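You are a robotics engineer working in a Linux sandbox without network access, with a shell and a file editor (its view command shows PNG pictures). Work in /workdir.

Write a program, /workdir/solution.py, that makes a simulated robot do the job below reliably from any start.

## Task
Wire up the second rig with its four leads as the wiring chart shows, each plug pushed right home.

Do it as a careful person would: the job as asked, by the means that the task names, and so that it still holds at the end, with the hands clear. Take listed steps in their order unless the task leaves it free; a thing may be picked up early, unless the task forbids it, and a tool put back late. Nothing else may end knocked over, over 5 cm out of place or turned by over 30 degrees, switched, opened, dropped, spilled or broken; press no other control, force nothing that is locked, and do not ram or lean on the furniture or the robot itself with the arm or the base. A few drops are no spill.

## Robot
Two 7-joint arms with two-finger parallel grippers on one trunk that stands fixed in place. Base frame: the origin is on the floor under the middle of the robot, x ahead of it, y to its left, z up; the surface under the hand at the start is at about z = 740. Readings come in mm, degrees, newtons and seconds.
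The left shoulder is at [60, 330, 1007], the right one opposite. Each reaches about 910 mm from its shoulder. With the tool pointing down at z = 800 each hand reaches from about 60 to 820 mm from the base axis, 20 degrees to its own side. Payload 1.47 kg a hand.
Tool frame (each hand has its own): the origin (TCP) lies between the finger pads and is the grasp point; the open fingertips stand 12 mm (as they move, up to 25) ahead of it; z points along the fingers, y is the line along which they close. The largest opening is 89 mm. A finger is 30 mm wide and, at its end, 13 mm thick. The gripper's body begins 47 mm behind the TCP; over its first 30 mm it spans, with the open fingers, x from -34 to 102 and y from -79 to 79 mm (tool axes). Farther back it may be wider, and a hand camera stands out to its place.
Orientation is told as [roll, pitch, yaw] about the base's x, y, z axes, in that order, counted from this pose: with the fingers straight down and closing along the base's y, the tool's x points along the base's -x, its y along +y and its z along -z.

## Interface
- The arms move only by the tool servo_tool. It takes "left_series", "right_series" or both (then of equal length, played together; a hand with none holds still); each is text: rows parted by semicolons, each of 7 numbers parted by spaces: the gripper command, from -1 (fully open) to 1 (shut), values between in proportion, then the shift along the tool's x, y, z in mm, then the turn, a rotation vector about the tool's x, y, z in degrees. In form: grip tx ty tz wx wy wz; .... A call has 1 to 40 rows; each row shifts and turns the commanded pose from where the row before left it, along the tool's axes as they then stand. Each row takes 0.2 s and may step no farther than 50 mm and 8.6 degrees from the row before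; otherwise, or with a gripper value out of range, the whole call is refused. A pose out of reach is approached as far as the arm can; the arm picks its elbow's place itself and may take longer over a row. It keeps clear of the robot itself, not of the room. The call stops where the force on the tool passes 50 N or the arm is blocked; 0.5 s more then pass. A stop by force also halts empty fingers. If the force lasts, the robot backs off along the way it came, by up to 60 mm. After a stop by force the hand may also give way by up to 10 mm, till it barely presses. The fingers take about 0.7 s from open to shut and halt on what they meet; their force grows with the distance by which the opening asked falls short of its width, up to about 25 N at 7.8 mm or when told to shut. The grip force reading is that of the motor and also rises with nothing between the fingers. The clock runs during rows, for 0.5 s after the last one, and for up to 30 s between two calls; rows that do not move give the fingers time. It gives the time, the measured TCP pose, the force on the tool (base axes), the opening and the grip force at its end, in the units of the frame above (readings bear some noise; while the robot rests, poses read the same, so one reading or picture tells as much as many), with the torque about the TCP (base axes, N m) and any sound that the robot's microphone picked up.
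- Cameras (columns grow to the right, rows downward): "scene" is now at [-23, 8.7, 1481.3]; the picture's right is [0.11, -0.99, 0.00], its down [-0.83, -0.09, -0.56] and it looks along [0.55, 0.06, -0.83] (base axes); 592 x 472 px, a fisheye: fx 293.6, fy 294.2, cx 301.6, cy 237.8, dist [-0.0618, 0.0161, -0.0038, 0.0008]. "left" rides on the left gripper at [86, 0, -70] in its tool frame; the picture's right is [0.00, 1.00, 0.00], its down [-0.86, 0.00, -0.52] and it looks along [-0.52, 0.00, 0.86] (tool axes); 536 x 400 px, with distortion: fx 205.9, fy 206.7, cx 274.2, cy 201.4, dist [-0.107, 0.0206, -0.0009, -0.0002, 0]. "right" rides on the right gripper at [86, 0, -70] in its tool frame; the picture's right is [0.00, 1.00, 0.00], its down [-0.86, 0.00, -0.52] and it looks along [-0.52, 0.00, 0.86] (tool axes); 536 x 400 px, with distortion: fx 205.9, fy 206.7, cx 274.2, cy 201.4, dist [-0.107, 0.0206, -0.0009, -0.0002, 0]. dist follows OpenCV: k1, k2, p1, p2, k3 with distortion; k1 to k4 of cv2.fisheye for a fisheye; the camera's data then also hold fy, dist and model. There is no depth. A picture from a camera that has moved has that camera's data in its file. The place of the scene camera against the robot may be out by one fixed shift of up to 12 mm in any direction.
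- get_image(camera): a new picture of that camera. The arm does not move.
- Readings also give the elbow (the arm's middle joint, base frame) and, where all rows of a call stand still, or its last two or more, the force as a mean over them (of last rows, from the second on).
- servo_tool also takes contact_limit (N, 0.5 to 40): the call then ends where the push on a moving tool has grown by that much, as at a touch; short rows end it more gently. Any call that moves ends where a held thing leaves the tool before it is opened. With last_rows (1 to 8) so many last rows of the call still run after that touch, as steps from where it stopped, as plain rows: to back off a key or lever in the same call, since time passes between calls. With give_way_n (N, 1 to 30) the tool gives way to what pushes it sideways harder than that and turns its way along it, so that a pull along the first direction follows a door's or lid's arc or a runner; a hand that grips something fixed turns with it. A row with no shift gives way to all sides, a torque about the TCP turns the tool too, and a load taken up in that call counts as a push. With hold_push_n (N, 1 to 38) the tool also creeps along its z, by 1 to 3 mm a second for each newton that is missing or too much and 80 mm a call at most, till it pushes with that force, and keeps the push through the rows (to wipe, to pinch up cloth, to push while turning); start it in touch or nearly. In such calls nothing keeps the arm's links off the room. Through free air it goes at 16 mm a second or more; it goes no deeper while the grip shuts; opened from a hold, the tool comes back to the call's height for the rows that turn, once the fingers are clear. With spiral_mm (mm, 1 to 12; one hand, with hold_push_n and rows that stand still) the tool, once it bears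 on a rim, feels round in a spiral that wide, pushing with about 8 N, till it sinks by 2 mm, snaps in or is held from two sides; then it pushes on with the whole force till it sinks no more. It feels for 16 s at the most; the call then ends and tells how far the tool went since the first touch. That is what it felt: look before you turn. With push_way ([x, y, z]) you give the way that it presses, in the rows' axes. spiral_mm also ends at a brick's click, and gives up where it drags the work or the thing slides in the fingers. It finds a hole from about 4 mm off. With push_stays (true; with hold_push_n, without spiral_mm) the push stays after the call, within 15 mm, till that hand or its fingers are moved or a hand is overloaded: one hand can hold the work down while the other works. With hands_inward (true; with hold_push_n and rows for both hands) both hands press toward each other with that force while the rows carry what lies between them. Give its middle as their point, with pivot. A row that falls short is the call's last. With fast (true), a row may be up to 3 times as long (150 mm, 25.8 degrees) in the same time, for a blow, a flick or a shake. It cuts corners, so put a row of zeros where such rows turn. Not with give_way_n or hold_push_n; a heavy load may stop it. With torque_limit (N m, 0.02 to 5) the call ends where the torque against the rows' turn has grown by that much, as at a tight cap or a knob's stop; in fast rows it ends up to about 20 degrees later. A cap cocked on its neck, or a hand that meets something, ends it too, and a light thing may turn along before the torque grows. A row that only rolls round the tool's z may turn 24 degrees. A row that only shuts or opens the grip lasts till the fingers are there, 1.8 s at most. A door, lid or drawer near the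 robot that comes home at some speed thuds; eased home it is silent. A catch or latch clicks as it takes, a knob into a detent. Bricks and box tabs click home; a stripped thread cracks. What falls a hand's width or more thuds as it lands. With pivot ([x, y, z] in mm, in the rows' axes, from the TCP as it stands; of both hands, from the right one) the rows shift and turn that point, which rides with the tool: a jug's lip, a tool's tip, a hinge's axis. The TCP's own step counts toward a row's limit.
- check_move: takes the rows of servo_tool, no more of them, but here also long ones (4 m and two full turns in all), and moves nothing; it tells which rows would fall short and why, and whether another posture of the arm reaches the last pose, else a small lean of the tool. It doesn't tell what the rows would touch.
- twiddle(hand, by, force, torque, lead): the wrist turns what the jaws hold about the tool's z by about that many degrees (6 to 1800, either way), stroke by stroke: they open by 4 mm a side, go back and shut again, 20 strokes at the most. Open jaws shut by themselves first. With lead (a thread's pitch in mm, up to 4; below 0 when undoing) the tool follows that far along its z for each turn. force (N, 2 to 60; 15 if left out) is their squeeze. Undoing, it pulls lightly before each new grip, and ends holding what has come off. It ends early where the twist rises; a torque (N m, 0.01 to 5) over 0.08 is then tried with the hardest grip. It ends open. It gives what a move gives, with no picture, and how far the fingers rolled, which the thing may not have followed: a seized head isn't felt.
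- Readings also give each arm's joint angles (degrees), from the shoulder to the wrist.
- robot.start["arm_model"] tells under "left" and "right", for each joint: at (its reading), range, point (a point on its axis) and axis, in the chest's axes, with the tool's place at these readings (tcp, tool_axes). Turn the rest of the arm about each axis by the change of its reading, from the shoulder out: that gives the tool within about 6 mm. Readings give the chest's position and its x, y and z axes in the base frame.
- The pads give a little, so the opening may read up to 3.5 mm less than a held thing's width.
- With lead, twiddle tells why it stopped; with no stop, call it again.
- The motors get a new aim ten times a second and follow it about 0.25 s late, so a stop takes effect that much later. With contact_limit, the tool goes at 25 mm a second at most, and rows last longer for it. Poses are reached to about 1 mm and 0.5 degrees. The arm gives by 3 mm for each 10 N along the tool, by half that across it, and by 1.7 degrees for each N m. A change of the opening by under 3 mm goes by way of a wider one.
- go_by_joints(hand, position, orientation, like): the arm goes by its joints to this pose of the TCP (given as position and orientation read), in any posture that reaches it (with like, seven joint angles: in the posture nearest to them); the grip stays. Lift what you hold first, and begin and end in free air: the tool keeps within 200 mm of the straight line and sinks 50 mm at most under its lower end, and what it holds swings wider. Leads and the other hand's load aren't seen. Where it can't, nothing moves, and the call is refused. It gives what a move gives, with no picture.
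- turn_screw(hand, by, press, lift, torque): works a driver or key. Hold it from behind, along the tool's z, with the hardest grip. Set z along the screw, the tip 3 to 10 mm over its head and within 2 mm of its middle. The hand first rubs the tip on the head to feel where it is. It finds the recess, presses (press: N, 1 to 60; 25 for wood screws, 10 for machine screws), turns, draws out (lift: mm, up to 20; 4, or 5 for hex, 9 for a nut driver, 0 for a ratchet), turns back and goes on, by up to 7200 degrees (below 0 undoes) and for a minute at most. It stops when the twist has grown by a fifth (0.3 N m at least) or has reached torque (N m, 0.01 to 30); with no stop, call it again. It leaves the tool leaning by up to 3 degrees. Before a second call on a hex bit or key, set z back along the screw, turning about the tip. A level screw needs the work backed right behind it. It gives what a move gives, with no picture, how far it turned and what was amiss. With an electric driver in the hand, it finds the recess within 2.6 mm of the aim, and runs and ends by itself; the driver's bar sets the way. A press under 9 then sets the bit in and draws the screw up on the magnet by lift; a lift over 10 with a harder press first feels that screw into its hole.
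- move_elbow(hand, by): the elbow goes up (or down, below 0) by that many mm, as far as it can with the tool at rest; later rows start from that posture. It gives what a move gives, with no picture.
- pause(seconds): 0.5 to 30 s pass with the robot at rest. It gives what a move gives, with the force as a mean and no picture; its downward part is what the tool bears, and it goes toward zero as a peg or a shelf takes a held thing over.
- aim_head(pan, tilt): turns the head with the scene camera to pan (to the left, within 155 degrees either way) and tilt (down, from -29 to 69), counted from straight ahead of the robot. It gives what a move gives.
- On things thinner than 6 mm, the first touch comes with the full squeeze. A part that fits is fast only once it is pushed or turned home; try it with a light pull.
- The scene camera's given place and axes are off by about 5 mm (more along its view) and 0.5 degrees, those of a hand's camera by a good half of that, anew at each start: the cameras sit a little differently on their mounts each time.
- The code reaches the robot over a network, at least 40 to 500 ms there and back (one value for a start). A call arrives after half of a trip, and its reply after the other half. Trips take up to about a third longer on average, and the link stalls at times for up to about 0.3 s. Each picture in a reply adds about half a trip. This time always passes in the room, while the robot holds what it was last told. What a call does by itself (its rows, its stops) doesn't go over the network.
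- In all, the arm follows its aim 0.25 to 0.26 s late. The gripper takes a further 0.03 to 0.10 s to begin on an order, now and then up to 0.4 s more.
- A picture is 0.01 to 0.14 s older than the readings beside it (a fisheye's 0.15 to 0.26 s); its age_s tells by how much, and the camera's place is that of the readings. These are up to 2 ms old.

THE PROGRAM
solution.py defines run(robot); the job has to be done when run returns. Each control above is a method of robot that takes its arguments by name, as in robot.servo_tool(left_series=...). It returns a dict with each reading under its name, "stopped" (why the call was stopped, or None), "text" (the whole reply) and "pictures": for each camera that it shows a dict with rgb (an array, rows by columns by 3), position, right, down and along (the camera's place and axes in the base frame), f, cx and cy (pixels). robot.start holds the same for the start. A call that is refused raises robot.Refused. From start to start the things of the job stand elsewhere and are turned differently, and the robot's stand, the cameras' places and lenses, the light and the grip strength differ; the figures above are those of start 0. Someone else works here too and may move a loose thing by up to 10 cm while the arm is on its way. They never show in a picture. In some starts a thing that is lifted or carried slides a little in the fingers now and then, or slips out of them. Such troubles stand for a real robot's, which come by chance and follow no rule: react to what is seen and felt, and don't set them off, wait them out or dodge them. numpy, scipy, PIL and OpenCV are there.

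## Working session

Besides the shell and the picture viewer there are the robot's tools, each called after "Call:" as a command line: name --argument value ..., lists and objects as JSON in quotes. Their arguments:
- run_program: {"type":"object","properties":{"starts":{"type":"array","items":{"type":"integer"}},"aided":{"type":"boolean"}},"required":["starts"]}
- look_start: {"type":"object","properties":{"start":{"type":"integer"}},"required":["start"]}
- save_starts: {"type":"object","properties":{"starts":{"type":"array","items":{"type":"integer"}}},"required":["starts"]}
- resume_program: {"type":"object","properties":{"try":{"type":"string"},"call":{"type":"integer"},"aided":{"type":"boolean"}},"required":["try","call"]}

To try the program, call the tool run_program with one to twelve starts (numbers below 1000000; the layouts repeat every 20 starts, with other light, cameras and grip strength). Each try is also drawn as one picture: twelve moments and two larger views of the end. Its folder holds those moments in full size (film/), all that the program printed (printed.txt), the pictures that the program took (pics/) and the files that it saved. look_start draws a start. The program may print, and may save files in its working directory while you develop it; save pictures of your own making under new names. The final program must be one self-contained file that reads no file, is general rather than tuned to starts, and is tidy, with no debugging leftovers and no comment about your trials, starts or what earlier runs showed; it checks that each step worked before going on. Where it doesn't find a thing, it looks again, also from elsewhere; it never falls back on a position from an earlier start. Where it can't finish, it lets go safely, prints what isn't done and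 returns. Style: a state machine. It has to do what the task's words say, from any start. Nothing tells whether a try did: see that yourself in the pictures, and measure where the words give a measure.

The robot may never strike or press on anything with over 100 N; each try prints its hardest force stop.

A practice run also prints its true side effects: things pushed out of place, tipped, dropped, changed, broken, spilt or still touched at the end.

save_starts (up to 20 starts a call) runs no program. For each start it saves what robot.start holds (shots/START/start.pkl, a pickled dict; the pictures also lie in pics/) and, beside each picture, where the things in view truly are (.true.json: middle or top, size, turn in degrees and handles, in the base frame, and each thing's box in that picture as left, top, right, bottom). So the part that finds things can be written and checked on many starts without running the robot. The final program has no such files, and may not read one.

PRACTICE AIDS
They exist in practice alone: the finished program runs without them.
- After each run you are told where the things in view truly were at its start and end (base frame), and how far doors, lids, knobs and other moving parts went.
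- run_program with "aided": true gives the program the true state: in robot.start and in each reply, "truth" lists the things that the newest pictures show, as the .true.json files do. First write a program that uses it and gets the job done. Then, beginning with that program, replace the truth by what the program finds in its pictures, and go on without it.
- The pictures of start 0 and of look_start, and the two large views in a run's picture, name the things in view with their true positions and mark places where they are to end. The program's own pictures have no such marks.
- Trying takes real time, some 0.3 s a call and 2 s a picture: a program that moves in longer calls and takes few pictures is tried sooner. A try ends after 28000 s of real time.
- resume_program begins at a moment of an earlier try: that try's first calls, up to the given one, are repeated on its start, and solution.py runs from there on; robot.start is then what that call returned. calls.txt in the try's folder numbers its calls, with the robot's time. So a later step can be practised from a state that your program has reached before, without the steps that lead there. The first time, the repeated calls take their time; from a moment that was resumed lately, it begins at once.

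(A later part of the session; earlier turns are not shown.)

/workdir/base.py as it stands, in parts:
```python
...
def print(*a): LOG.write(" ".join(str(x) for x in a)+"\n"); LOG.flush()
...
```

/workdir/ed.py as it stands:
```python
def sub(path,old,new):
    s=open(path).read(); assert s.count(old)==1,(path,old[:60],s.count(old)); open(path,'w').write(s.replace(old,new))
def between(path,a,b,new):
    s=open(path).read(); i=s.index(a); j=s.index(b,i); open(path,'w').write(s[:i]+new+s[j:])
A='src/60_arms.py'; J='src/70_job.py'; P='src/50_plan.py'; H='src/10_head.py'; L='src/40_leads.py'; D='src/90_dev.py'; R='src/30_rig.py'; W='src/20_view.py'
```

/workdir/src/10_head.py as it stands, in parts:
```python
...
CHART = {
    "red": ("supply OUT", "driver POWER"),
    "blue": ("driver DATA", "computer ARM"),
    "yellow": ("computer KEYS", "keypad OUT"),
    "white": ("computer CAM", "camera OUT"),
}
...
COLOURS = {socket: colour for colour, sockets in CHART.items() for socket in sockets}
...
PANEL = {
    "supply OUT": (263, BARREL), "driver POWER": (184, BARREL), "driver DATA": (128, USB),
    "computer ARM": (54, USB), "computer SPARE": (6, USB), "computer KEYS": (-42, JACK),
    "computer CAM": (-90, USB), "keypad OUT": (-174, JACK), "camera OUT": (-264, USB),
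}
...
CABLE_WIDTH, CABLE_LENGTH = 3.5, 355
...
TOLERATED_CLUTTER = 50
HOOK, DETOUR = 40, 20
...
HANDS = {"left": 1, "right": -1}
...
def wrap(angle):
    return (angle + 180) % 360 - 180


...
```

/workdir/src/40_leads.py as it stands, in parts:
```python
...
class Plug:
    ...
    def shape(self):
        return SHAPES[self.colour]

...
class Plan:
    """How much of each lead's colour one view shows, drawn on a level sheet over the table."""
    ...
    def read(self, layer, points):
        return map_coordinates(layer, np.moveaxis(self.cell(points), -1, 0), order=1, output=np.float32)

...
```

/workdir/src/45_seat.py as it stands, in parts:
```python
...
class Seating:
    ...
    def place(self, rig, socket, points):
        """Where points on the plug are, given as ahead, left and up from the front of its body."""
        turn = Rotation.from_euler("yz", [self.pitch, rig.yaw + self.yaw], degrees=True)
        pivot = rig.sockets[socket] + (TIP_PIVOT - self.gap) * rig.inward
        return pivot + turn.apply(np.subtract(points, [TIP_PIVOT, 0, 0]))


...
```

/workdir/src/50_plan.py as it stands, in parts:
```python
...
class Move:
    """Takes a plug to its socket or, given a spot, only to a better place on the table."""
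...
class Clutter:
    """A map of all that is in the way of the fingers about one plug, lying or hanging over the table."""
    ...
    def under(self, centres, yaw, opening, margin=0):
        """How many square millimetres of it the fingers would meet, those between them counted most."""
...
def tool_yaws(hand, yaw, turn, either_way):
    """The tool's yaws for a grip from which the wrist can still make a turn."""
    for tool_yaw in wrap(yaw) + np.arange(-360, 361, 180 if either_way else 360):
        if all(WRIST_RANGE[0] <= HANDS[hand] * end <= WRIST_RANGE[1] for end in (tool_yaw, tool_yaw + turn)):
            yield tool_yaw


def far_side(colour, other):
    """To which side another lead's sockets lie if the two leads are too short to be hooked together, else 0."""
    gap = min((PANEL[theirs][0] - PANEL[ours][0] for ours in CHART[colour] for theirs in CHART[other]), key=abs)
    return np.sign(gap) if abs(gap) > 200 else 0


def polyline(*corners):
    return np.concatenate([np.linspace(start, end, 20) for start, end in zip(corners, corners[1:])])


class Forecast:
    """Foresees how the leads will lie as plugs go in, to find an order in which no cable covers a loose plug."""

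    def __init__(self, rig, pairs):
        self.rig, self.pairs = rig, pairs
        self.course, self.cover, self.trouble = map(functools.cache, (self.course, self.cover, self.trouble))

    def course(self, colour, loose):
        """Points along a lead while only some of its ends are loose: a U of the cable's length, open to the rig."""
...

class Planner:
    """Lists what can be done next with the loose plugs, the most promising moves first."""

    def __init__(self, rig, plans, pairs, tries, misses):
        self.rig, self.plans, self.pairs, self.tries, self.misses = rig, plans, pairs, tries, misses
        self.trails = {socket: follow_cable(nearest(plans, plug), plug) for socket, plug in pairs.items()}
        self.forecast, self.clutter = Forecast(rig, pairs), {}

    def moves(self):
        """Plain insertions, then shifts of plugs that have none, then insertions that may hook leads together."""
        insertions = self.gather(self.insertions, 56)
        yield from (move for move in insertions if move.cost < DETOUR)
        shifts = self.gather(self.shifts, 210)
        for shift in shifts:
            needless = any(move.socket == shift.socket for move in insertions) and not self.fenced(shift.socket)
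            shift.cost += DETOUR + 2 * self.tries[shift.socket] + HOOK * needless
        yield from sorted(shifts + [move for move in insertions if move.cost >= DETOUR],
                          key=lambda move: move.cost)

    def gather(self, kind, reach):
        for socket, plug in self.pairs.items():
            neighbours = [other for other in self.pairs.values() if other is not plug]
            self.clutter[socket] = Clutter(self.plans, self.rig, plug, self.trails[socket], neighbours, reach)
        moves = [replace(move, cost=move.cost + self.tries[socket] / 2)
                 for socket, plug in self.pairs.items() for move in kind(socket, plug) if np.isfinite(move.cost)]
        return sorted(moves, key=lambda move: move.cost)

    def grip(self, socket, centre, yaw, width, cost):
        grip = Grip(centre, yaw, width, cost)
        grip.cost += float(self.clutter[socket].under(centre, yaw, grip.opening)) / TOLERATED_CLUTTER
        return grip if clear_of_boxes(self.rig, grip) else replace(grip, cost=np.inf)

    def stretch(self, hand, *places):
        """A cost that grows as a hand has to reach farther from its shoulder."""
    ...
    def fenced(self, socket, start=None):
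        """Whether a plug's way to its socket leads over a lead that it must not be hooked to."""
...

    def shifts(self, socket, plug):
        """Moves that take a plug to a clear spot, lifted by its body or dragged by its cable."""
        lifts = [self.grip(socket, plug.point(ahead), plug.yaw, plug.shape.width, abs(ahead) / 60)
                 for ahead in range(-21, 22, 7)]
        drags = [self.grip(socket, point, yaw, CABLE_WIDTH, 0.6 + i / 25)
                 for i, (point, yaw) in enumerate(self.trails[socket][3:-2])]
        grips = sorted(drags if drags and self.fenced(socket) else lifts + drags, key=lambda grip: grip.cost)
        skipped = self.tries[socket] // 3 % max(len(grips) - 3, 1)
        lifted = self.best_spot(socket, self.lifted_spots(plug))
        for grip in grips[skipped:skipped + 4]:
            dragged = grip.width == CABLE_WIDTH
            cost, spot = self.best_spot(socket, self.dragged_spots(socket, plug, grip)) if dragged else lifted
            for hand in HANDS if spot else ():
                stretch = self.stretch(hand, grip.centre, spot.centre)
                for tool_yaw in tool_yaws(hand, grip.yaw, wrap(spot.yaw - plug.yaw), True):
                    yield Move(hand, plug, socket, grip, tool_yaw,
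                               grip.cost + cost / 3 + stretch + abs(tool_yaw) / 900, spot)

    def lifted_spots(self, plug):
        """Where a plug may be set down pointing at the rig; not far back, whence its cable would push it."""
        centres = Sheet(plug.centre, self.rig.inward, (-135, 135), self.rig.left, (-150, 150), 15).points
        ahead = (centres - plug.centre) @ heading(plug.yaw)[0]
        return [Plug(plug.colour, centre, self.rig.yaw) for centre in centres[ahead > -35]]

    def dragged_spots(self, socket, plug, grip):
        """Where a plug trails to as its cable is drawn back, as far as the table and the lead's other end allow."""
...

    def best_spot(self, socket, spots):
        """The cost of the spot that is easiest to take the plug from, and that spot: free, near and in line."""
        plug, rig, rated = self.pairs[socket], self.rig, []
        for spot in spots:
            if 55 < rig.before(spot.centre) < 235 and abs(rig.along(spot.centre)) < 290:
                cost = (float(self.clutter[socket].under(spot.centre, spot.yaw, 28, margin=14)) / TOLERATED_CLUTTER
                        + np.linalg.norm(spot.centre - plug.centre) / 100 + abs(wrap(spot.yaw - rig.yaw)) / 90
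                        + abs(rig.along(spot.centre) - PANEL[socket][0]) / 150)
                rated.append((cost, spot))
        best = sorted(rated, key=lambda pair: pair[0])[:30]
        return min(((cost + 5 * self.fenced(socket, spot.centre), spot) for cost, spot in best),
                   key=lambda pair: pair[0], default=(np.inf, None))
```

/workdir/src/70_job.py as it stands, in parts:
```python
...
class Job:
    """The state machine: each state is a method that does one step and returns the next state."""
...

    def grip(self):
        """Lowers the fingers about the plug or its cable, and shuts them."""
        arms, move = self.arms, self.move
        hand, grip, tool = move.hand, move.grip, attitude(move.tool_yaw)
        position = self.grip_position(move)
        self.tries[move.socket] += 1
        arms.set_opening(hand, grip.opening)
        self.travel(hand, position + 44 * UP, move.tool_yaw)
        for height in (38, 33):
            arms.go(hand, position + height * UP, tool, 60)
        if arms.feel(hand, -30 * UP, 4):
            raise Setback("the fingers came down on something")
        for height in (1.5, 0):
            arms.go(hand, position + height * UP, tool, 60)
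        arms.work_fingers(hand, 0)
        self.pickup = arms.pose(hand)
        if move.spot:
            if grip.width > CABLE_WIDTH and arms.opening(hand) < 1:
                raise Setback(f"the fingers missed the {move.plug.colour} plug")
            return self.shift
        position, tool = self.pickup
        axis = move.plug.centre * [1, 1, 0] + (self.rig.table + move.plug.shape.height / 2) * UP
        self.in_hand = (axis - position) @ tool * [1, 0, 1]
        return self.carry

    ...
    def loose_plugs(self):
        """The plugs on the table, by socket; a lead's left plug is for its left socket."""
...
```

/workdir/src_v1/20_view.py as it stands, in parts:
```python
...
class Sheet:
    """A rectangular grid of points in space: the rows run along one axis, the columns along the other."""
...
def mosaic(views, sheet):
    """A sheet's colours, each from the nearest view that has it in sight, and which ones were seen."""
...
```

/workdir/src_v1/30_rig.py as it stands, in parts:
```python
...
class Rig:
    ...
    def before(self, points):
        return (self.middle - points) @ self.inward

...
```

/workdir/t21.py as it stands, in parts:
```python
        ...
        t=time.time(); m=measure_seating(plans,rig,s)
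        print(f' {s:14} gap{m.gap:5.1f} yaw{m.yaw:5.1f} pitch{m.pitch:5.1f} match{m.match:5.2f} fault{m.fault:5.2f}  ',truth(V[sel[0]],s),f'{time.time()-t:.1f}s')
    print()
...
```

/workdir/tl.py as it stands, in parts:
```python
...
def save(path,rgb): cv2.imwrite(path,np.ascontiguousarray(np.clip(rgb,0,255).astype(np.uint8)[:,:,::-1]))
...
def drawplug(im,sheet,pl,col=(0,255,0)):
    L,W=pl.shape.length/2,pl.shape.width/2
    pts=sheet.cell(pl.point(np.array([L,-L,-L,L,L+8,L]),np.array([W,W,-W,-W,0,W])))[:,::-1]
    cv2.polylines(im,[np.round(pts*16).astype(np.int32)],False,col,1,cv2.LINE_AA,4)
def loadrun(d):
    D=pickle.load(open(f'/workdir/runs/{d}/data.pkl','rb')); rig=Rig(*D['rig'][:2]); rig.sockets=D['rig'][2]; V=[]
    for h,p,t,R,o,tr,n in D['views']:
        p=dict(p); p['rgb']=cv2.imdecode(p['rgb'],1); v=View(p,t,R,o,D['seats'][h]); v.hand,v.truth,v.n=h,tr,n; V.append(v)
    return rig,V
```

View /workdir/v/a.png

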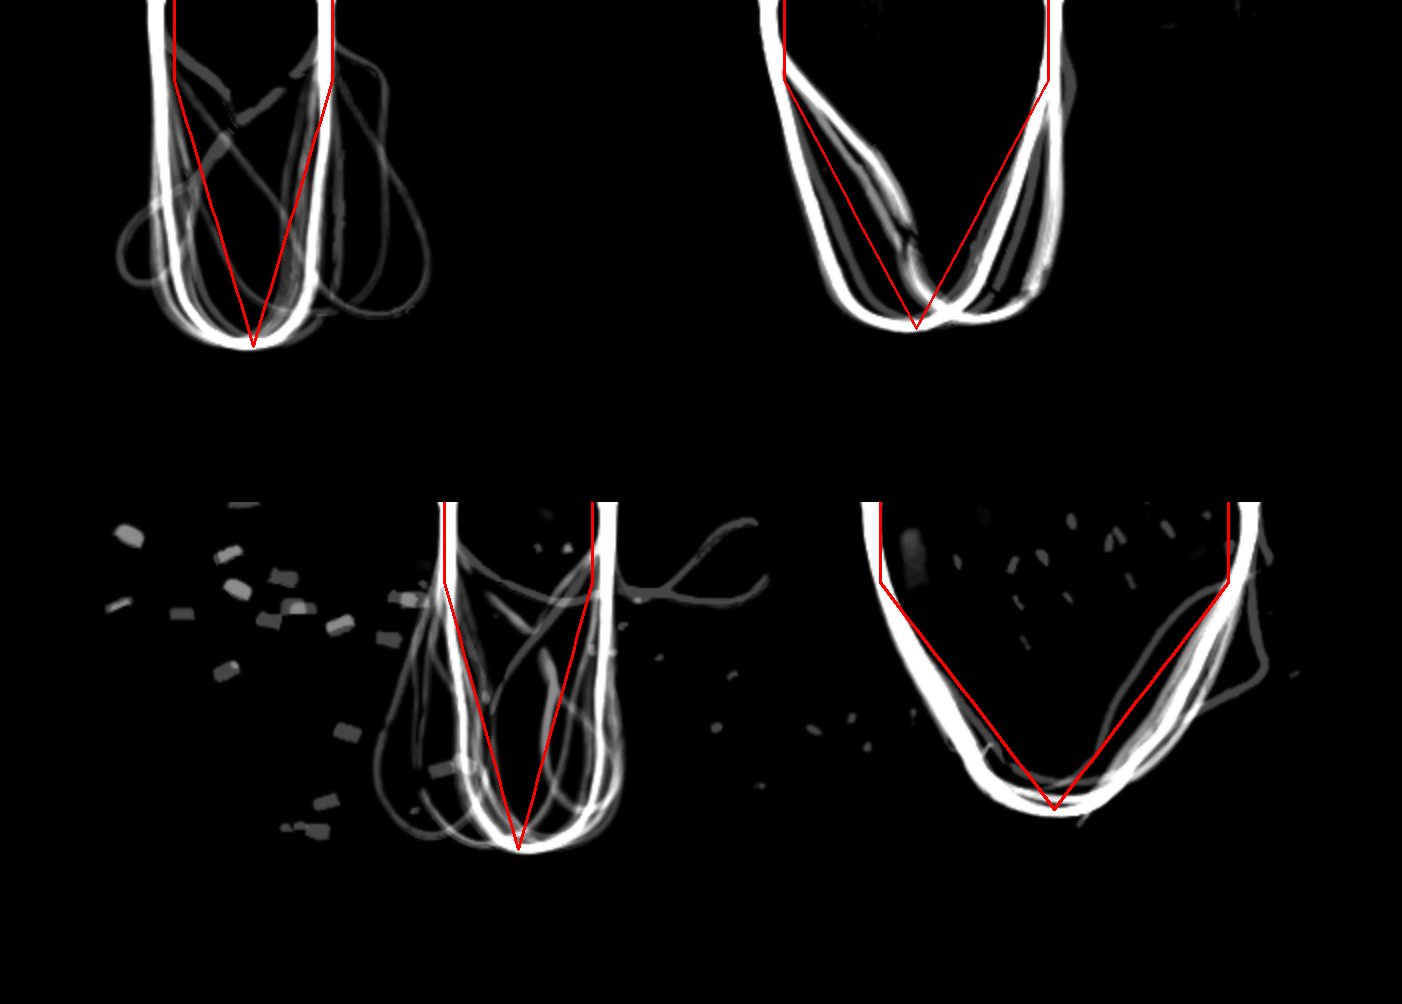

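```bash
cd /workdir && cat > t26.py <<'EOF'
import re,glob,sys
for d in sorted(sum((glob.glob(f'runs/{p}*') for p in sys.argv[1:]),[])):
    L=[l.strip() for l in open(d+'/log.txt')]; last=None
    for i,l in enumerate(L):
        if l.startswith('try'): last=l
        if l=='SHIFT':
            w=re.search(r' w([\d.]+) q',L[i-1]).group(1); m=re.search(r'(\w+)\[.*grip\S+ \S+ w([\d.]+) c([\d.]+)',last)
            F=re.search(r'F\[([^]]*)\].* w([\d.]+) q',L[i+1])
            print(d[5:],m.group(1),'grip',m.group(2),'c',m.group(3),'opening',w,'->',F.group(2),'F',F.group(1),'STOP' if 'stopped' in L[i+1] else '')
EOF
python3 t26.py 016 017 021 | sort -k4,4n -k8,8n
```

```text
017_start56 red grip 3.5 c 0.92 opening 0.0 -> 0.0 F 0.5 0.6 -0.2 
017_start56 yellow grip 3.5 c 4.39 opening 0.0 -> 0.0 F 0.3 0.2 0.5 
021_start57 white grip 3.5 c 1.01 opening 1.2 -> 0.8 F -0.2 0.1 0.2 
017_start43 red grip 3.5 c 0.88 opening 1.4 -> 1.4 F 1.2 -2.5 0.7 STOP
016_start8 blue grip 3.5 c 1.11 opening 1.5 -> 1.3 F 0.0 -0.2 0.1 
017_start53 blue grip 3.5 c 0.80 opening 1.6 -> 1.6 F -0.7 0.4 -0.3 
017_start52 white grip 3.5 c 0.76 opening 1.7 -> 1.1 F 0.1 0.5 0.5 
017_start43 red grip 3.5 c 2.97 opening 2.2 -> 2.2 F 0.0 0.0 0.2 
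021_start58 yellow grip 3.5 c 2.57 opening 2.2 -> 2.2 F 1.1 -0.1 0.4 STOP
021_start59 white grip 3.5 c 0.64 opening 2.2 -> 2.2 F 0.8 0.0 -0.3 
017_start43 red grip 3.5 c 4.63 opening 2.3 -> 2.3 F 3.5 -0.9 -0.2 STOP
021_start40 blue grip 3.5 c 0.90 opening 2.3 -> 2.3 F 0.2 -0.7 -0.2 
021_start45 red grip 3.5 c 0.65 opening 2.3 -> 2.3 F 0.7 0.6 1.2 
021_start57 blue grip 3.5 c 0.79 opening 2.3 -> 2.9 F 0.3 -0.7 -0.4 
016_start13 blue grip 3.5 c 0.64 opening 2.4 -> 2.4 F 0.6 -0.7 0.4 
017_start44 yellow grip 3.5 c 0.60 opening 2.4 -> 2.4 F 0.0 1.1 -0.9 
021_start49 white grip 3.5 c 0.80 opening 2.4 -> 2.4 F -0.1 0.1 -1.5 
016_start6 yellow grip 3.5 c 0.60 opening 2.5 -> 2.5 F -0.4 -0.3 0.5 
017_start47 white grip 3.5 c 0.68 opening 2.6 -> 2.3 F -0.4 0.2 -0.7 
021_start58 yellow grip 3.5 c 0.84 opening 2.6 -> 2.1 F 0.1 0.2 0.4 
017_start47 blue grip 3.5 c 0.60 opening 2.7 -> 2.7 F 1.1 -0.6 -0.5 
021_start49 white grip 3.5 c 1.72 opening 2.8 -> 2.8 F 1.8 -3.2 0.4 STOP
017_start56 yellow grip 3.5 c 1.56 opening 2.9 -> 2.9 F -0.6 -0.1 0.6 
021_start49 white grip 3.5 c 0.60 opening 3.2 -> 3.2 F 2.6 1.3 -1.0 STOP
021_start49 white grip 3.5 c 0.60 opening 4.8 -> 4.8 F 1.3 0.8 -0.1 STOP
021_start57 red grip 12 c 0.11 opening 11.7 -> 11.7 F 0.5 0.6 0.5 
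017_start43 red grip 12 c 0.69 opening 11.8 -> 11.8 F -0.7 0.3 -0.5 
016_start2 yellow grip 12 c 0.37 opening 11.9 -> 11.9 F -0.6 -0.1 -0.1 
016_start3 red grip 12 c 1.69 opening 11.9 -> 11.9 F 0.2 -1.0 -0.5 
017_start43 red grip 12 c 2.39 opening 11.9 -> 11.9 F -0.3 -0.5 -0.7 
017_start53 red grip 12 c 0.00 opening 11.9 -> 11.9 F -1.1 -0.7 -0.3 
017_start55 red grip 12 c 0.27 opening 11.9 -> 11.9 F -0.3 -0.1 1.0 
021_start45 red grip 12 c 0.00 opening 11.9 -> 11.9 F -0.8 0.4 0.3 
016_start13 red grip 12 c 0.00 opening 12.0 -> 12.0 F 0.1 0.7 0.1 
017_start56 red grip 12 c 0.00 opening 12.0 -> 12.0 F 0.1 0.8 -0.1 
021_start50 yellow grip 12 c 1.26 opening 12.0 -> 12.0 F 1.8 -0.5 -0.1 
017_start56 yellow grip 12 c 3.12 opening 12.1 -> 12.1 F -0.4 -1.4 0.1 
021_start41 red grip 12 c 0.00 opening 12.1 -> 12.1 F -0.7 0.4 -0.1 
016_start4 yellow grip 12 c 1.88 opening 12.2 -> 12.2 F -0.3 0.7 0.2 
021_start49 white grip 17 c 2.23 opening 17.0 -> 17.0 F 0.3 0.6 0.1 
016_start13 blue grip 17 c 0.83 opening 17.1 -> 16.9 F 0.4 0.4 -0.3 
021_start59 white grip 17 c 0.71 opening 17.1 -> 16.6 F 3.5 1.3 -0.4 STOP
016_start13 blue grip 17 c 0.31 opening 17.2 -> 17.2 F 1.6 2.6 -0.5 STOP
016_start6 blue grip 17 c 0.28 opening 17.2 -> 17.2 F 0.8 -0.1 0.5 
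017_start52 blue grip 17 c 0.30 opening 17.3 -> 16.8 F -0.3 0.2 0.4 
021_start49 white grip 17 c 0.82 opening 17.3 -> 17.3 F 0.8 0.7 0.4 
017_start47 white grip 17 c 1.83 opening 17.4 -> 17.4 F 1.0 0.2 0.4 
```

```bash
cd /workdir && cat t16.py t13.py; python3 - <<'EOF'
from ed import *
between(P,'class Forecast:','class Planner:','''def gap_between(first, second):
    return np.linalg.norm(first[:, None] - second, axis=-1).min()


class Forecast:
    """Foresees how the leads will lie as plugs go in, to find an order in which no cable covers a loose plug."""

    def __init__(self, rig, pairs):
        self.rig, self.pairs = rig, pairs
        self.course, self.hindrance, self.trouble = map(functools.cache, (self.course, self.hindrance, self.trouble))

    def course(self, colour, loose):
        """Points along a lead while only some of its ends are loose: a U of the cable's length, open to the rig."""
        if len(loose) == 2:
            first, second = (self.pairs[socket] for socket in loose)
            return polyline(first.point(20), first.point(-180), second.point(-180), second.point(20))
        first, second = ([self.pairs[socket].centre] * 2 if socket in loose
                         else [self.rig.place(before, PANEL[socket][0], 6) for before in (13, 55)]
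                         for socket in CHART[colour])
        half = (CABLE_LENGTH + 45 - 42 * (2 - len(loose))) / 2
        depth = np.sqrt(max(half ** 2 - np.sum((first[1] - second[1]) ** 2) / 4, 0))
        bottom, aside = (first[1] + second[1]) / 2 - 0.87 * depth * self.rig.inward, 28 * self.rig.left
        return polyline(*first, bottom + aside, bottom - aside, *second[::-1])

    def cover(self, plug, colour, loose=frozenset()):
        """How much a lead is in the way of the fingers at a plug; most where it hangs from its sockets."""
        course = self.course(colour, loose)
        nearness = np.exp(-(np.linalg.norm(course - plug.point(-7), axis=1) / 32) ** 2)
        return np.max(nearness * np.where(self.rig.before(course) < 110, 4, 2))

    def hindrance(self, socket, colour, loose):
        """What another lead adds to the cost of a plug: by covering it, or by being dragged or hooked on its way."""
        plug = self.pairs[socket]
        way = polyline(plug.centre, self.rig.place(75, PANEL[socket][0], 6))
        crossing = np.exp(-(gap_between(self.course(colour, loose), way) / 30) ** 2)
        toll = HOOK if far_side(plug.colour, colour) else 1.5 * (len(loose) == 1)
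        return 2 * np.tanh(self.cover(plug, colour, loose) / 2) + toll * crossing

    def step(self, socket, loose):
        plug, rig = self.pairs[socket], self.rig
        cost = sum(self.hindrance(socket, colour, loose & frozenset(sockets))
                   for colour, sockets in CHART.items() if colour != plug.colour)
        for twin in loose & frozenset(CHART[plug.colour]) - {socket}:
            lane, start, along = PANEL[socket][0], rig.along(plug.centre), rig.along(self.pairs[twin].centre)
            cost += 2 * np.exp(-((along - lane) / 35) ** 2) + 3 * ((along - lane) * (along - start) < 0)
        return cost

    def trouble(self, loose, first=None):
        """The least cost of putting in all of the loose plugs, starting with any or with a given one."""
        if first:
            return self.step(first, loose) + self.trouble(loose - {first})
        return min((self.trouble(loose, socket) for socket in loose), default=0.0)

    def regret(self, socket):
        """How much more trouble is foreseen if this plug goes in next."""
        return self.trouble(frozenset(self.pairs), socket) - self.trouble(frozenset(self.pairs))

    def threatened(self, socket):
        """The other plugs that this plug's lead is foreseen to cover by the time their turn comes."""
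        colour, loose = COLOURS[socket], frozenset(self.pairs) - {socket}
        while loose:
            other = min(sorted(loose), key=functools.partial(self.trouble, loose))
            if COLOURS[other] != colour and self.cover(self.pairs[other], colour, loose & frozenset(CHART[colour])) > 1:
                yield other
            loose -= {other}


''')
between(P,'    def moves(self):','    def grip(self','''    def moves(self):
        """Plain insertions, then shifts of plugs that have none, then insertions that may hook leads together."""
        insertions = self.gather(self.insertions, self.pairs, 56)
        for move in insertions:
            if move.cost < DETOUR:
                yield from self.gather(self.clearances, list(self.forecast.threatened(move.socket)), 210)
                yield move
        shifts = self.gather(self.shifts, self.pairs, 210)
        for shift in shifts:
            needless = any(move.socket == shift.socket for move in insertions) and not self.fenced(shift.socket)
            shift.cost += DETOUR + 2 * self.tries[shift.socket] + HOOK * needless
        yield from sorted(shifts + [move for move in insertions if move.cost >= DETOUR],
                          key=lambda move: move.cost)

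    def gather(self, kind, sockets, reach):
        """All moves of a kind for some plugs, the cheapest first; the clutter is mapped so far around each."""
        moves = []
        for socket in sockets:
            plug = self.pairs[socket]
            neighbours = [other for other in self.pairs.values() if other is not plug]
            self.clutter[socket] = Clutter(self.plans, self.rig, plug, self.trails[socket], neighbours, reach)
            moves += [replace(move, cost=move.cost + self.tries[socket] / 2) for move in kind(socket, plug)]
        return sorted((move for move in moves if np.isfinite(move.cost)), key=lambda move: move.cost)

''')
between(P,'    def shifts(self','    def lifted_spots(','''    def lifts(self, socket, plug):
        return [self.grip(socket, plug.point(ahead), plug.yaw, plug.shape.width, abs(ahead) / 60)
                for ahead in range(-21, 22, 7)]

    def clearances(self, socket, plug):
        """Moves that lift a plug, while it still lies free, out of the way of a lead that is to come."""
        grip = min(self.lifts(socket, plug), key=lambda grip: grip.cost)
        if grip.cost < 1 and self.tries[socket] < 2 and not self.fenced(socket):
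            cost, spot = self.best_spot(socket, self.lifted_spots(plug))
            if spot and self.threat(spot) < 0.7:
                yield from self.shifts_to(socket, grip, spot, cost)

    def shifts(self, socket, plug):
        """Moves that take a plug to a clear spot, lifted by its body or dragged by its cable."""
        drags = [self.grip(socket, point, yaw, CABLE_WIDTH, 0.6 + i / 25)
                 for i, (point, yaw) in enumerate(self.trails[socket][3:-2])]
        grips = drags if drags and self.fenced(socket) else self.lifts(socket, plug) + drags
        skipped = self.tries[socket] // 3 % max(len(grips) - 3, 1)
        lifted = self.best_spot(socket, self.lifted_spots(plug))
        for grip in sorted(grips, key=lambda grip: grip.cost)[skipped:skipped + 4]:
            dragged = grip.width == CABLE_WIDTH
            cost, spot = self.best_spot(socket, self.dragged_spots(socket, plug, grip)) if dragged else lifted
            if spot:
                yield from self.shifts_to(socket, grip, spot, cost)

    def shifts_to(self, socket, grip, spot, cost):
        plug = self.pairs[socket]
        for hand in HANDS:
            stretch = self.stretch(hand, grip.centre, spot.centre)
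            for tool_yaw in tool_yaws(hand, grip.yaw, wrap(spot.yaw - plug.yaw), True):
                yield Move(hand, plug, socket, grip, tool_yaw,
                           grip.cost + cost / 3 + stretch + abs(tool_yaw) / 900, spot)

''')
between(P,'    def best_spot(','        best = sorted(rated','''    def threat(self, plug):
        """How much the other leads that are still to be plugged in would cover a plug."""
        pending = {other.colour for other in self.pairs.values()} - {plug.colour}
        return sum(self.forecast.cover(plug, colour) for colour in pending)

    def best_spot(self, socket, spots):
        """The cost of the spot that is easiest to take the plug from, and that spot: free, near and in line."""
        plug, rig, rated = self.pairs[socket], self.rig, []
        for spot in spots:
            if 55 < rig.before(spot.centre) < 235 and abs(rig.along(spot.centre)) < 290:
                cost = (float(self.clutter[socket].under(spot.centre, spot.yaw, 28, margin=14)) / TOLERATED_CLUTTER
                        + np.linalg.norm(spot.centre - plug.centre) / 100 + abs(wrap(spot.yaw - rig.yaw)) / 90
                        + abs(rig.along(spot.centre) - PANEL[socket][0]) / 150 + 2 * self.threat(spot))
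                rated.append((cost, spot))
''')
EOF
```

```text
from tl import *
for s in range(20):
    T=json.load(open(f'shots/{s}/pics/000_scene.true.json'))['things']
    V=[loadview(f'shots/{s}/pics/000_{h}.png') for h in HANDS]; r=find_rig(V)
    rig=Rig([min((571.7,621.7,671.7),key=lambda x:abs(x-r.middle[0])),min((-23,27,77),key=lambda x:abs(x-r.middle[1])),766],0)
    pairs={}
    for c in CHART:
        ps=sorted([Plug(c,np.array(t['centre']),t['yaw']+90) for t in T if t['name']==c+' plug'],key=lambda p:-p.centre[1])
        pairs.update(zip(CHART[c],ps))
    t=time.time();F=Forecast(rig,pairs); loose=frozenset(pairs); out=[]
    while loose:
        k=min(sorted(loose),key=lambda k:F.step(k,loose)+F.trouble(loose-{k})); out.append(f'{COLOURS[k][0]}{"LR"[CHART[COLOURS[k]].index(k)]}{F.step(k,loose):.1f}'); loose-={k}
    print(s,len(pairs),*out,f'{time.time()-t:.2f}')
# replay the planner on the overviews of a run
from tl import *
import cProfile,pstats
rig,V=loadrun(sys.argv[1])
def pl(p): return f'{p.colour}({rig.before(p.centre):.0f},{rig.along(p.centre):.0f},{p.yaw:.0f})'
J=Job.__new__(Job); J.rig=rig; J.seated=set(); J.vantages=1
t=time.time(); J.plans=[Plan(v,rig) for v in V[14:16]]; print('plans',time.time()-t)
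t=time.time(); pairs=J.loose_plugs(); print('plugs',time.time()-t)
t=time.time(); g=Planner(rig,J.plans,pairs,Counter(),Counter()).moves(); ms=[next(g)]; print('first',time.time()-t); ms+=list(g); print('all',time.time()-t)
seen=set()
for m in ms:
    k=(m.socket,bool(m.spot))
    if k not in seen: seen.add(k); print(m.hand,m.socket,pl(m.plug),m.grip.width,f'{m.grip.cost:.2f} {m.cost:.2f}',pl(m.spot) if m.spot else '')
```

```bash
cd /workdir && cat > t27.py <<'EOF'
# first move of the planner on every recorded overview, drawn
from tl import *
def pl(rig,p): return f'{p.colour}({rig.before(p.centre):.0f},{rig.along(p.centre):.0f},{p.yaw:.0f})'
ims=[]
for d in sorted(sum((glob.glob(f'runs/{p}*') for p in sys.argv[1:]),[])):
    rig,V=loadrun(d[5:])
    for i in range(14,len(V)-1):
        if not(V[i].tcp[2]>960 and V[i+1].tcp[2]>960 and V[i+1].n==V[i].n+1): continue
        T=[np.array(t['centre']) for t in V[i].truth+V[i+1].truth if 'plug' in t['name'] and t['centre'][2]>758]
        J=Job.__new__(Job); J.rig=rig; J.seated={s for s in COLOURS if any(np.linalg.norm(c-rig.sockets[s])<25 for c in T)}; J.vantages=1
        if len(J.seated)>5: break
        J.plans=[Plan(v,rig) for v in V[i:i+2]]; pairs=J.loose_plugs()
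        t=time.time(); P=Planner(rig,J.plans,pairs,Counter(),Counter()); m=next(P.moves(),None)
        if m and m.spot and m.cost<DETOUR:
            ins=P.gather(P.insertions,pairs,56)[0]
            print(d,V[i].n,ins.socket,'| clear',m.socket,pl(rig,m.plug),'->',pl(rig,m.spot),f'{time.time()-t:.1f}s')
            sh=Sheet(rig.place(0,0,6),-rig.inward,(-15,290),-rig.left,(-350,350),1.25)
            c,seen=mosaic(V[i:i+2],sh); c=np.clip(c*130/np.median(c[seen]),0,255).astype(np.uint8)
            drawplug(c,sh,m.plug,(255,0,255)); drawplug(c,sh,m.spot); drawplug(c,sh,ins.plug,(0,255,255))
            cv2.putText(c,f'{d[9:]} #{V[i].n} {ins.socket}',(3,c.shape[0]-5),0,.5,(255,255,0),1); ims.append(c)
ims=ims[:18]; ims+=[ims[0]*0]*(-len(ims)%3)
save('v/a.png',np.vstack([np.hstack(ims[k:k+3]) for k in range(0,len(ims),3)]))
EOF
python3 - <<'EOF'
s=open('t16.py').read().replace("loose-={k}\n","out[-1]+=''.join('!'+COLOURS[o][0]+'LR'[CHART[COLOURS[o]].index(o)] for o in Forecast(rig,{a:pairs[a] for a in loose}).threatened(k)); loose-={k}\n")
open('t16.py','w').write(s)
EOF
python3 t16.py & python3 t27.py 021 017_start56 017_start43 017_start47; wait
```

```text
0 8 wR0.0!yR rL0.6!bR!bL rR0.3!bR!bL wL0.0!yR bR1.2 bL1.5 yL0.1 yR1.5 0.24
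1 8 wR0.0!yL!yR wL0.0!yL!yR bR0.0!rL!rR bL0.0!rL!rR rL1.1 rR1.1 yL1.1 yR1.2 0.21
2 8 rL0.0!bL wR0.0!yR wL0.1!yR rR0.0!bL bR0.0 bL1.2 yL0.2 yR1.8 0.19
3 8 bR0.0!rL!rR wR0.1 bL0.0!rL!rR rL1.9 rR1.9 yL0.1 yR0.2 wL0.8 0.21
4 8 rL0.0!bR!bL wR0.1!yR rR0.0!bR!bL wL0.0!yR bR1.8 bL1.2 yL0.7 yR1.9 0.22
5 8 bR0.0 wR0.5!yR bL0.0 rL0.0 wL0.0!yR rR0.3 yL0.2 yR1.2 0.20
6 8 rL0.0!bR!bL yR0.0 wR1.5 wL0.0 rR0.0!bR!bL yL0.0 bR1.0 bL1.8 0.18
7 8 bR0.0!rL bL0.0!rL wR0.0!yR rL1.5 wL0.0!yR rR0.2 yL0.1 yR1.9 0.19
8 8 rL0.0!bL rR0.0!bL yL0.0!wL yR0.0!wL wR0.4 wL1.2 bR0.0 bL1.5 0.20
9 8 wR0.4!yR rL0.0!bL wL0.1!yR rR0.0!bL bR0.0 bL1.3 yL0.5 yR1.8 0.18
10 8 rL0.0!bL yL0.0!wL yR0.0!wL wR0.5 rR0.0!bL wL1.9 bR0.1 bL1.1 0.26
11 8 wR0.0!yL rL0.3!bR!bL rR0.0!bR!bL wL0.0!yL bR1.5 bL1.2 yL1.7 yR0.5 0.19
12 8 rL0.0!bL yL0.0!wR yR0.0!wR wR1.5 rR0.0!bL wL0.2 bR0.0 bL1.3 0.15
13 8 wR0.0!yL rL0.3!bR rR0.0!bR wL0.0!yL yL1.2 yR0.8 bR1.8 bL0.7 0.15
14 8 rL0.1 yL0.5!wR yR0.0!wR wR1.5 wL3.5 rR0.0 bR0.0 bL0.4 0.12
15 8 wR0.0!yL rL0.0!bL rR0.0!bL wL0.0!yL bR0.0 bL1.1 yL1.8 yR0.5 0.13
16 8 bR0.0!rL wR0.0!yR bL0.0!rL rL1.9 rR1.4 wL0.0!yR yL0.4 yR1.9 0.12
17 8 bR0.0!rL wR0.0!yR bL0.0!rL rL1.4 rR0.1 wL0.0!yR yL0.5 yR1.9 0.22
18 8 rL0.4!bR!bL wR0.7!yR wL0.0!yR rR0.0!bR!bL bR1.4 bL1.3 yL0.7 yR1.4 0.22
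19 8 rL0.6!bR yL0.0!wR yR0.0!wR wR1.5 rR0.0!bR wL0.9 bR1.0 bL0.7 0.15
runs/017_start43 64 computer CAM | clear computer KEYS yellow(72,-134,19) -> yellow(72,-29,0) 0.9s
runs/017_start43 93 keypad OUT | clear computer CAM white(120,-24,73) -> white(150,-9,0) 1.0s
runs/017_start43 122 keypad OUT | clear computer CAM white(119,-24,74) -> white(149,-9,0) 0.9s
runs/017_start47 35 camera OUT | clear keypad OUT yellow(99,-234,-12) -> yellow(144,-279,0) 1.2s
runs/017_start47 64 computer KEYS | clear computer CAM white(56,-45,-2) -> white(71,-0,0) 0.8s
runs/017_start47 93 camera OUT | clear keypad OUT yellow(98,-234,-12) -> yellow(143,-279,0) 0.8s
runs/021_start40 35 supply OUT | clear computer ARM blue(87,153,-9) -> blue(57,3,-0) 1.3s
runs/021_start40 93 driver POWER | clear computer ARM blue(86,153,-9) -> blue(56,108,-0) 1.1s
runs/021_start41 35 camera OUT | clear keypad OUT yellow(119,-210,-23) -> yellow(164,-270,0) 1.5s
runs/021_start41 64 camera OUT | clear computer KEYS yellow(74,-148,-25) -> yellow(164,-268,0) 1.0s
runs/021_start41 93 computer ARM | clear supply OUT red(143,98,6) -> red(158,8,0) 0.8s
runs/021_start45 64 computer CAM | clear keypad OUT yellow(56,-220,33) -> yellow(56,-205,0) 0.8s
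runs/021_start49 35 supply OUT | clear driver DATA blue(186,183,13) -> blue(111,123,-0) 1.1s
runs/021_start49 64 camera OUT | clear keypad OUT yellow(115,-248,-10) -> yellow(145,-278,-0) 0.6s
runs/021_start49 93 camera OUT | clear keypad OUT yellow(115,-249,-10) -> yellow(145,-279,-0) 0.6s
runs/021_start49 122 camera OUT | clear keypad OUT yellow(115,-248,-10) -> yellow(145,-278,-0) 0.5s
runs/021_start49 153 camera OUT | clear keypad OUT yellow(116,-248,-10) -> yellow(146,-278,-0) 0.5s
runs/021_start50 35 supply OUT | clear driver DATA blue(202,200,4) -> blue(232,200,0) 0.8s
runs/021_start50 64 driver POWER | clear driver DATA blue(202,200,4) -> blue(232,230,0) 0.8s
runs/021_start50 93 computer KEYS | clear computer CAM white(111,-50,-17) -> white(66,-110,0) 0.7s
runs/021_start57 124 keypad OUT | clear camera OUT white(133,-140,-24) -> white(163,-230,0) 0.6s
runs/021_start58 35 camera OUT | clear keypad OUT yellow(138,-235,-7) -> yellow(168,-265,-0) 1.0s
runs/021_start58 64 camera OUT | clear keypad OUT yellow(138,-235,-7) -> yellow(168,-265,-0) 0.9s
runs/021_start58 93 camera OUT | clear keypad OUT yellow(138,-235,-7) -> yellow(168,-265,-0) 0.9s
runs/021_start58 122 camera OUT | clear keypad OUT yellow(138,-235,-7) -> yellow(168,-265,-0) 0.8s
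runs/021_start58 151 camera OUT | clear keypad OUT yellow(133,-232,-54) -> yellow(58,-187,-0) 0.6s
runs/021_start59 35 supply OUT | clear computer ARM blue(122,164,2) -> blue(62,14,-0) 1.2s
runs/021_start59 64 driver POWER | clear computer ARM blue(122,164,2) -> blue(77,119,-0) 1.1s
runs/021_start59 93 computer KEYS | clear camera OUT white(134,-79,-23) -> white(74,-229,-0) 0.9s
runs/021_start59 122 keypad OUT | clear camera OUT white(134,-79,-23) -> white(194,-229,-0) 0.6s
```

View /workdir/v/a.png

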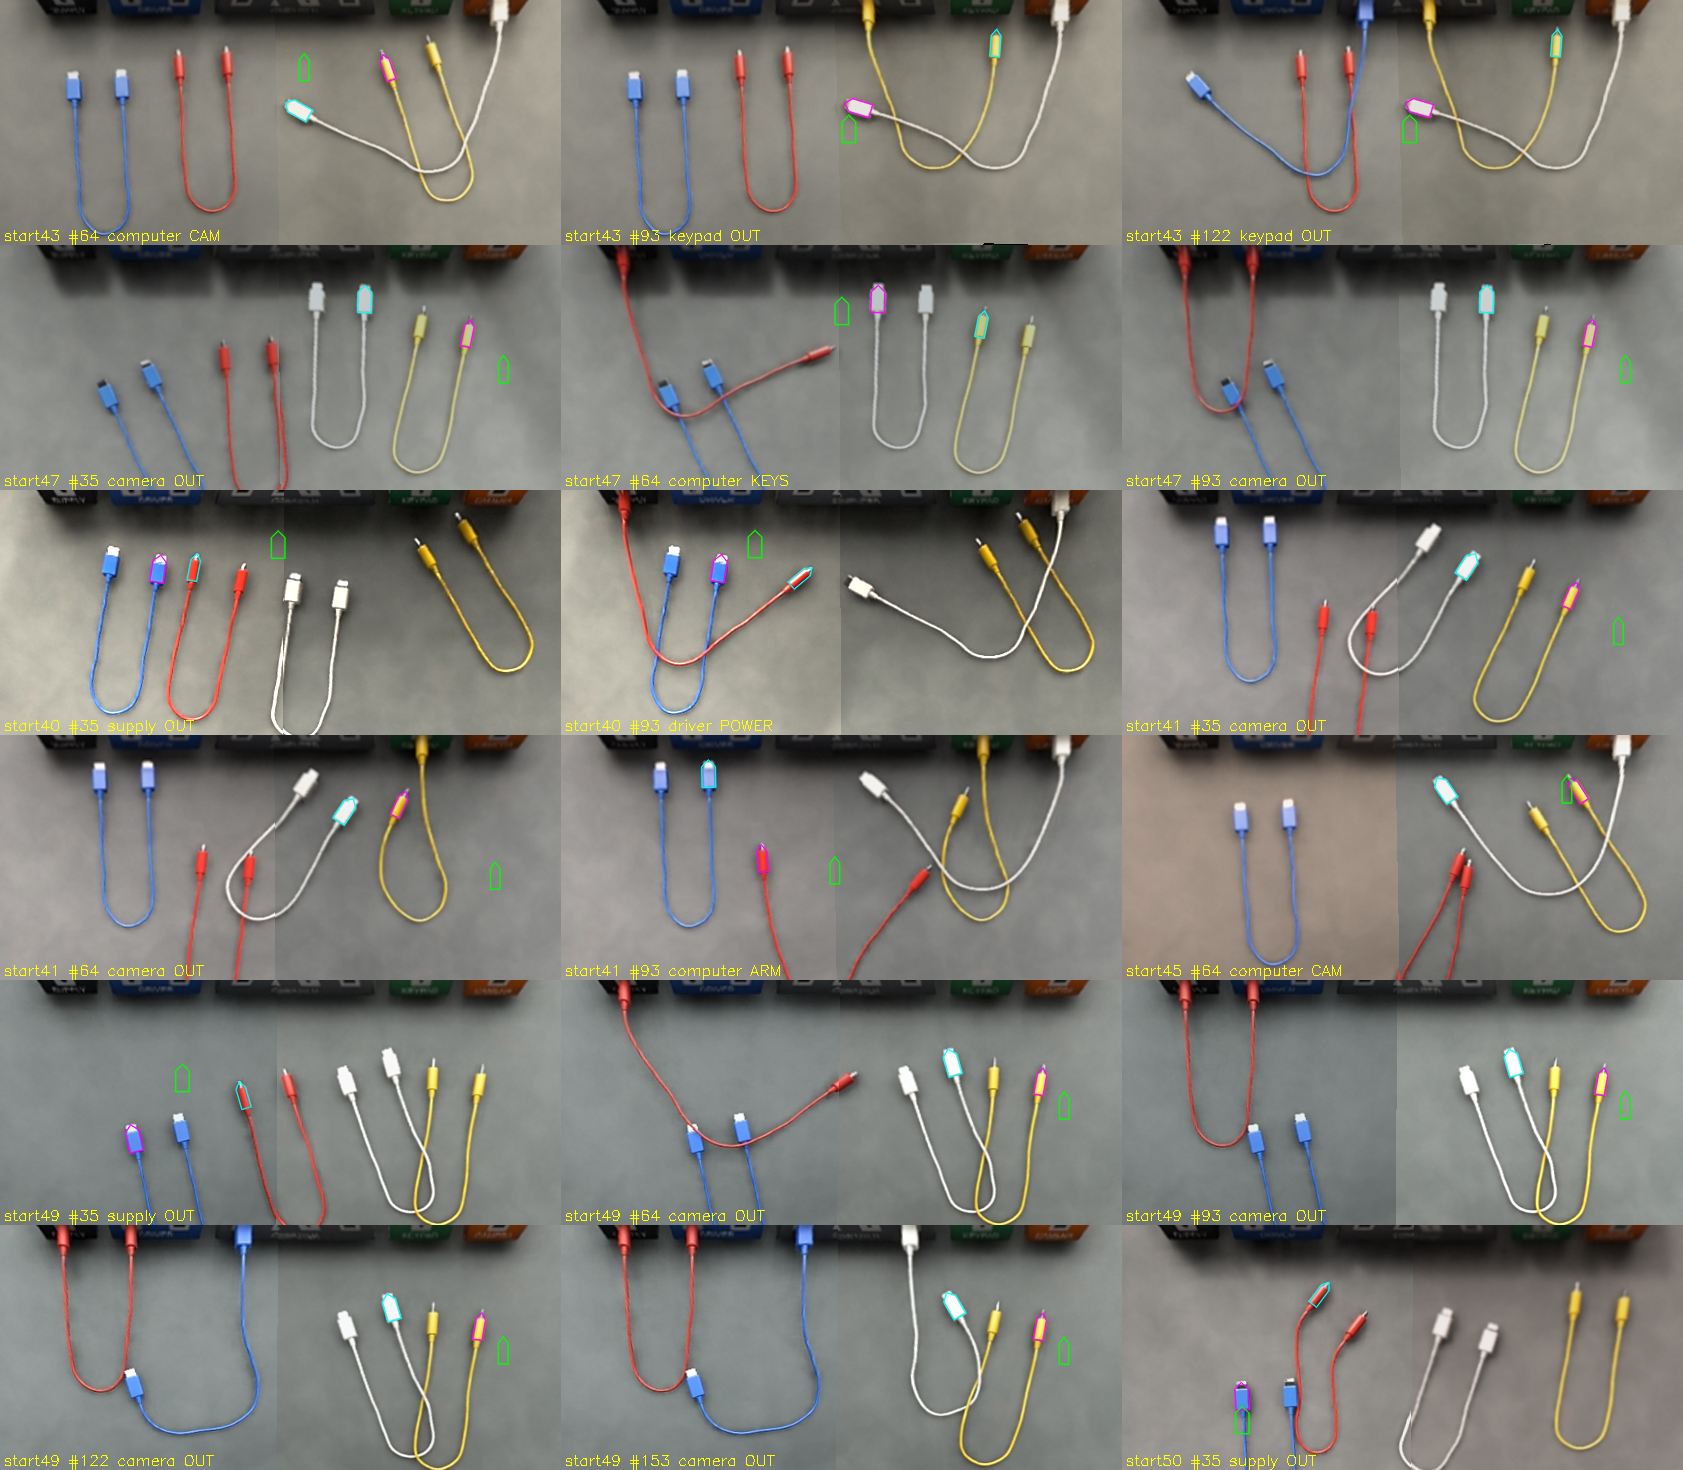

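```bash
cd /workdir && python3 - <<'EOF'
from ed import *
sub(P,'''        """Moves that lift a plug, while it still lies free, out of the way of a lead that is to come."""
        grip = min(self.lifts(socket, plug), key=lambda grip: grip.cost)
        if grip.cost < 1 and self.tries[socket] < 2 and not self.fenced(socket):
            cost, spot = self.best_spot(socket, self.lifted_spots(plug))
            if spot and self.threat(spot) < 0.7:
                yield from self.shifts_to(socket, grip, spot, cost)
''','''        """Moves that lift a plug, while it still lies free, a short way out of the path of a lead that is to come."""
        grip = min(self.lifts(socket, plug), key=lambda grip: grip.cost)
        if grip.cost < 1 and self.tries[socket] < 2 and not self.fenced(socket):
            near = [replace(spot, yaw=plug.yaw) for spot in self.lifted_spots(plug)
                    if np.linalg.norm(spot.centre - plug.centre) < 65 and self.threat(spot) < 0.7]
            cost, spot = self.best_spot(socket, [spot for spot in near if self.crowding(socket, spot, 4) < 0.5])
            if spot:
                yield from self.shifts_to(socket, grip, spot, cost)
''')
sub(P,'''    def best_spot(self''','''    def crowding(self, socket, spot, margin):
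        return float(self.clutter[socket].under(spot.centre, spot.yaw, 28, margin)) / TOLERATED_CLUTTER

    def best_spot(self''')
sub(P,'''                cost = (float(self.clutter[socket].under(spot.centre, spot.yaw, 28, margin=14)) / TOLERATED_CLUTTER
                        + np.linalg.norm(spot.centre - plug.centre) / 100 + abs(wrap(spot.yaw - rig.yaw)) / 90
                        + abs(rig.along(spot.centre) - PANEL[socket][0]) / 150 + 2 * self.threat(spot))
''','''                cost = (self.crowding(socket, spot, 14) + 2 * self.threat(spot)
                        + np.linalg.norm(spot.centre - plug.centre) / 100 + abs(wrap(spot.yaw - rig.yaw)) / 90
                        + abs(rig.along(spot.centre) - PANEL[socket][0]) / 150)
''')
sub(P,"list(self.forecast.threatened(move.socket)), 210)","self.forecast.threatened(move.socket), 120)")
EOF
sed -i 's/if len(J.seated)>5: break/if len(J.seated)>0 and "first" in sys.argv or len(J.seated)>5: break/' t27.py; python3 t27.py 016 017 021 first
```

```text
runs/016_start13 35 camera OUT | clear computer KEYS yellow(163,-130,-34) -> yellow(118,-175,-34) 0.9s
runs/016_start2 35 supply OUT | clear driver DATA blue(188,182,17) -> blue(218,167,17) 0.9s
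runs/017_start47 35 camera OUT | clear keypad OUT yellow(99,-234,-12) -> yellow(144,-279,-12) 1.0s
runs/017_start53 35 camera OUT | clear computer KEYS yellow(163,-130,-33) -> yellow(118,-175,-33) 1.0s
runs/017_start55 35 camera OUT | clear computer KEYS yellow(94,-228,-22) -> yellow(79,-198,-22) 0.8s
runs/021_start41 35 camera OUT | clear computer KEYS yellow(95,-155,-23) -> yellow(65,-170,-23) 1.1s
runs/021_start45 35 camera OUT | clear keypad OUT yellow(57,-220,33) -> yellow(57,-205,33) 0.9s
runs/021_start49 35 supply OUT | clear driver DATA blue(186,183,13) -> blue(216,168,13) 0.9s
runs/021_start50 35 supply OUT | clear driver DATA blue(202,200,4) -> blue(232,200,4) 1.2s
runs/021_start58 35 camera OUT | clear keypad OUT yellow(138,-235,-7) -> yellow(168,-265,-7) 1.1s
```

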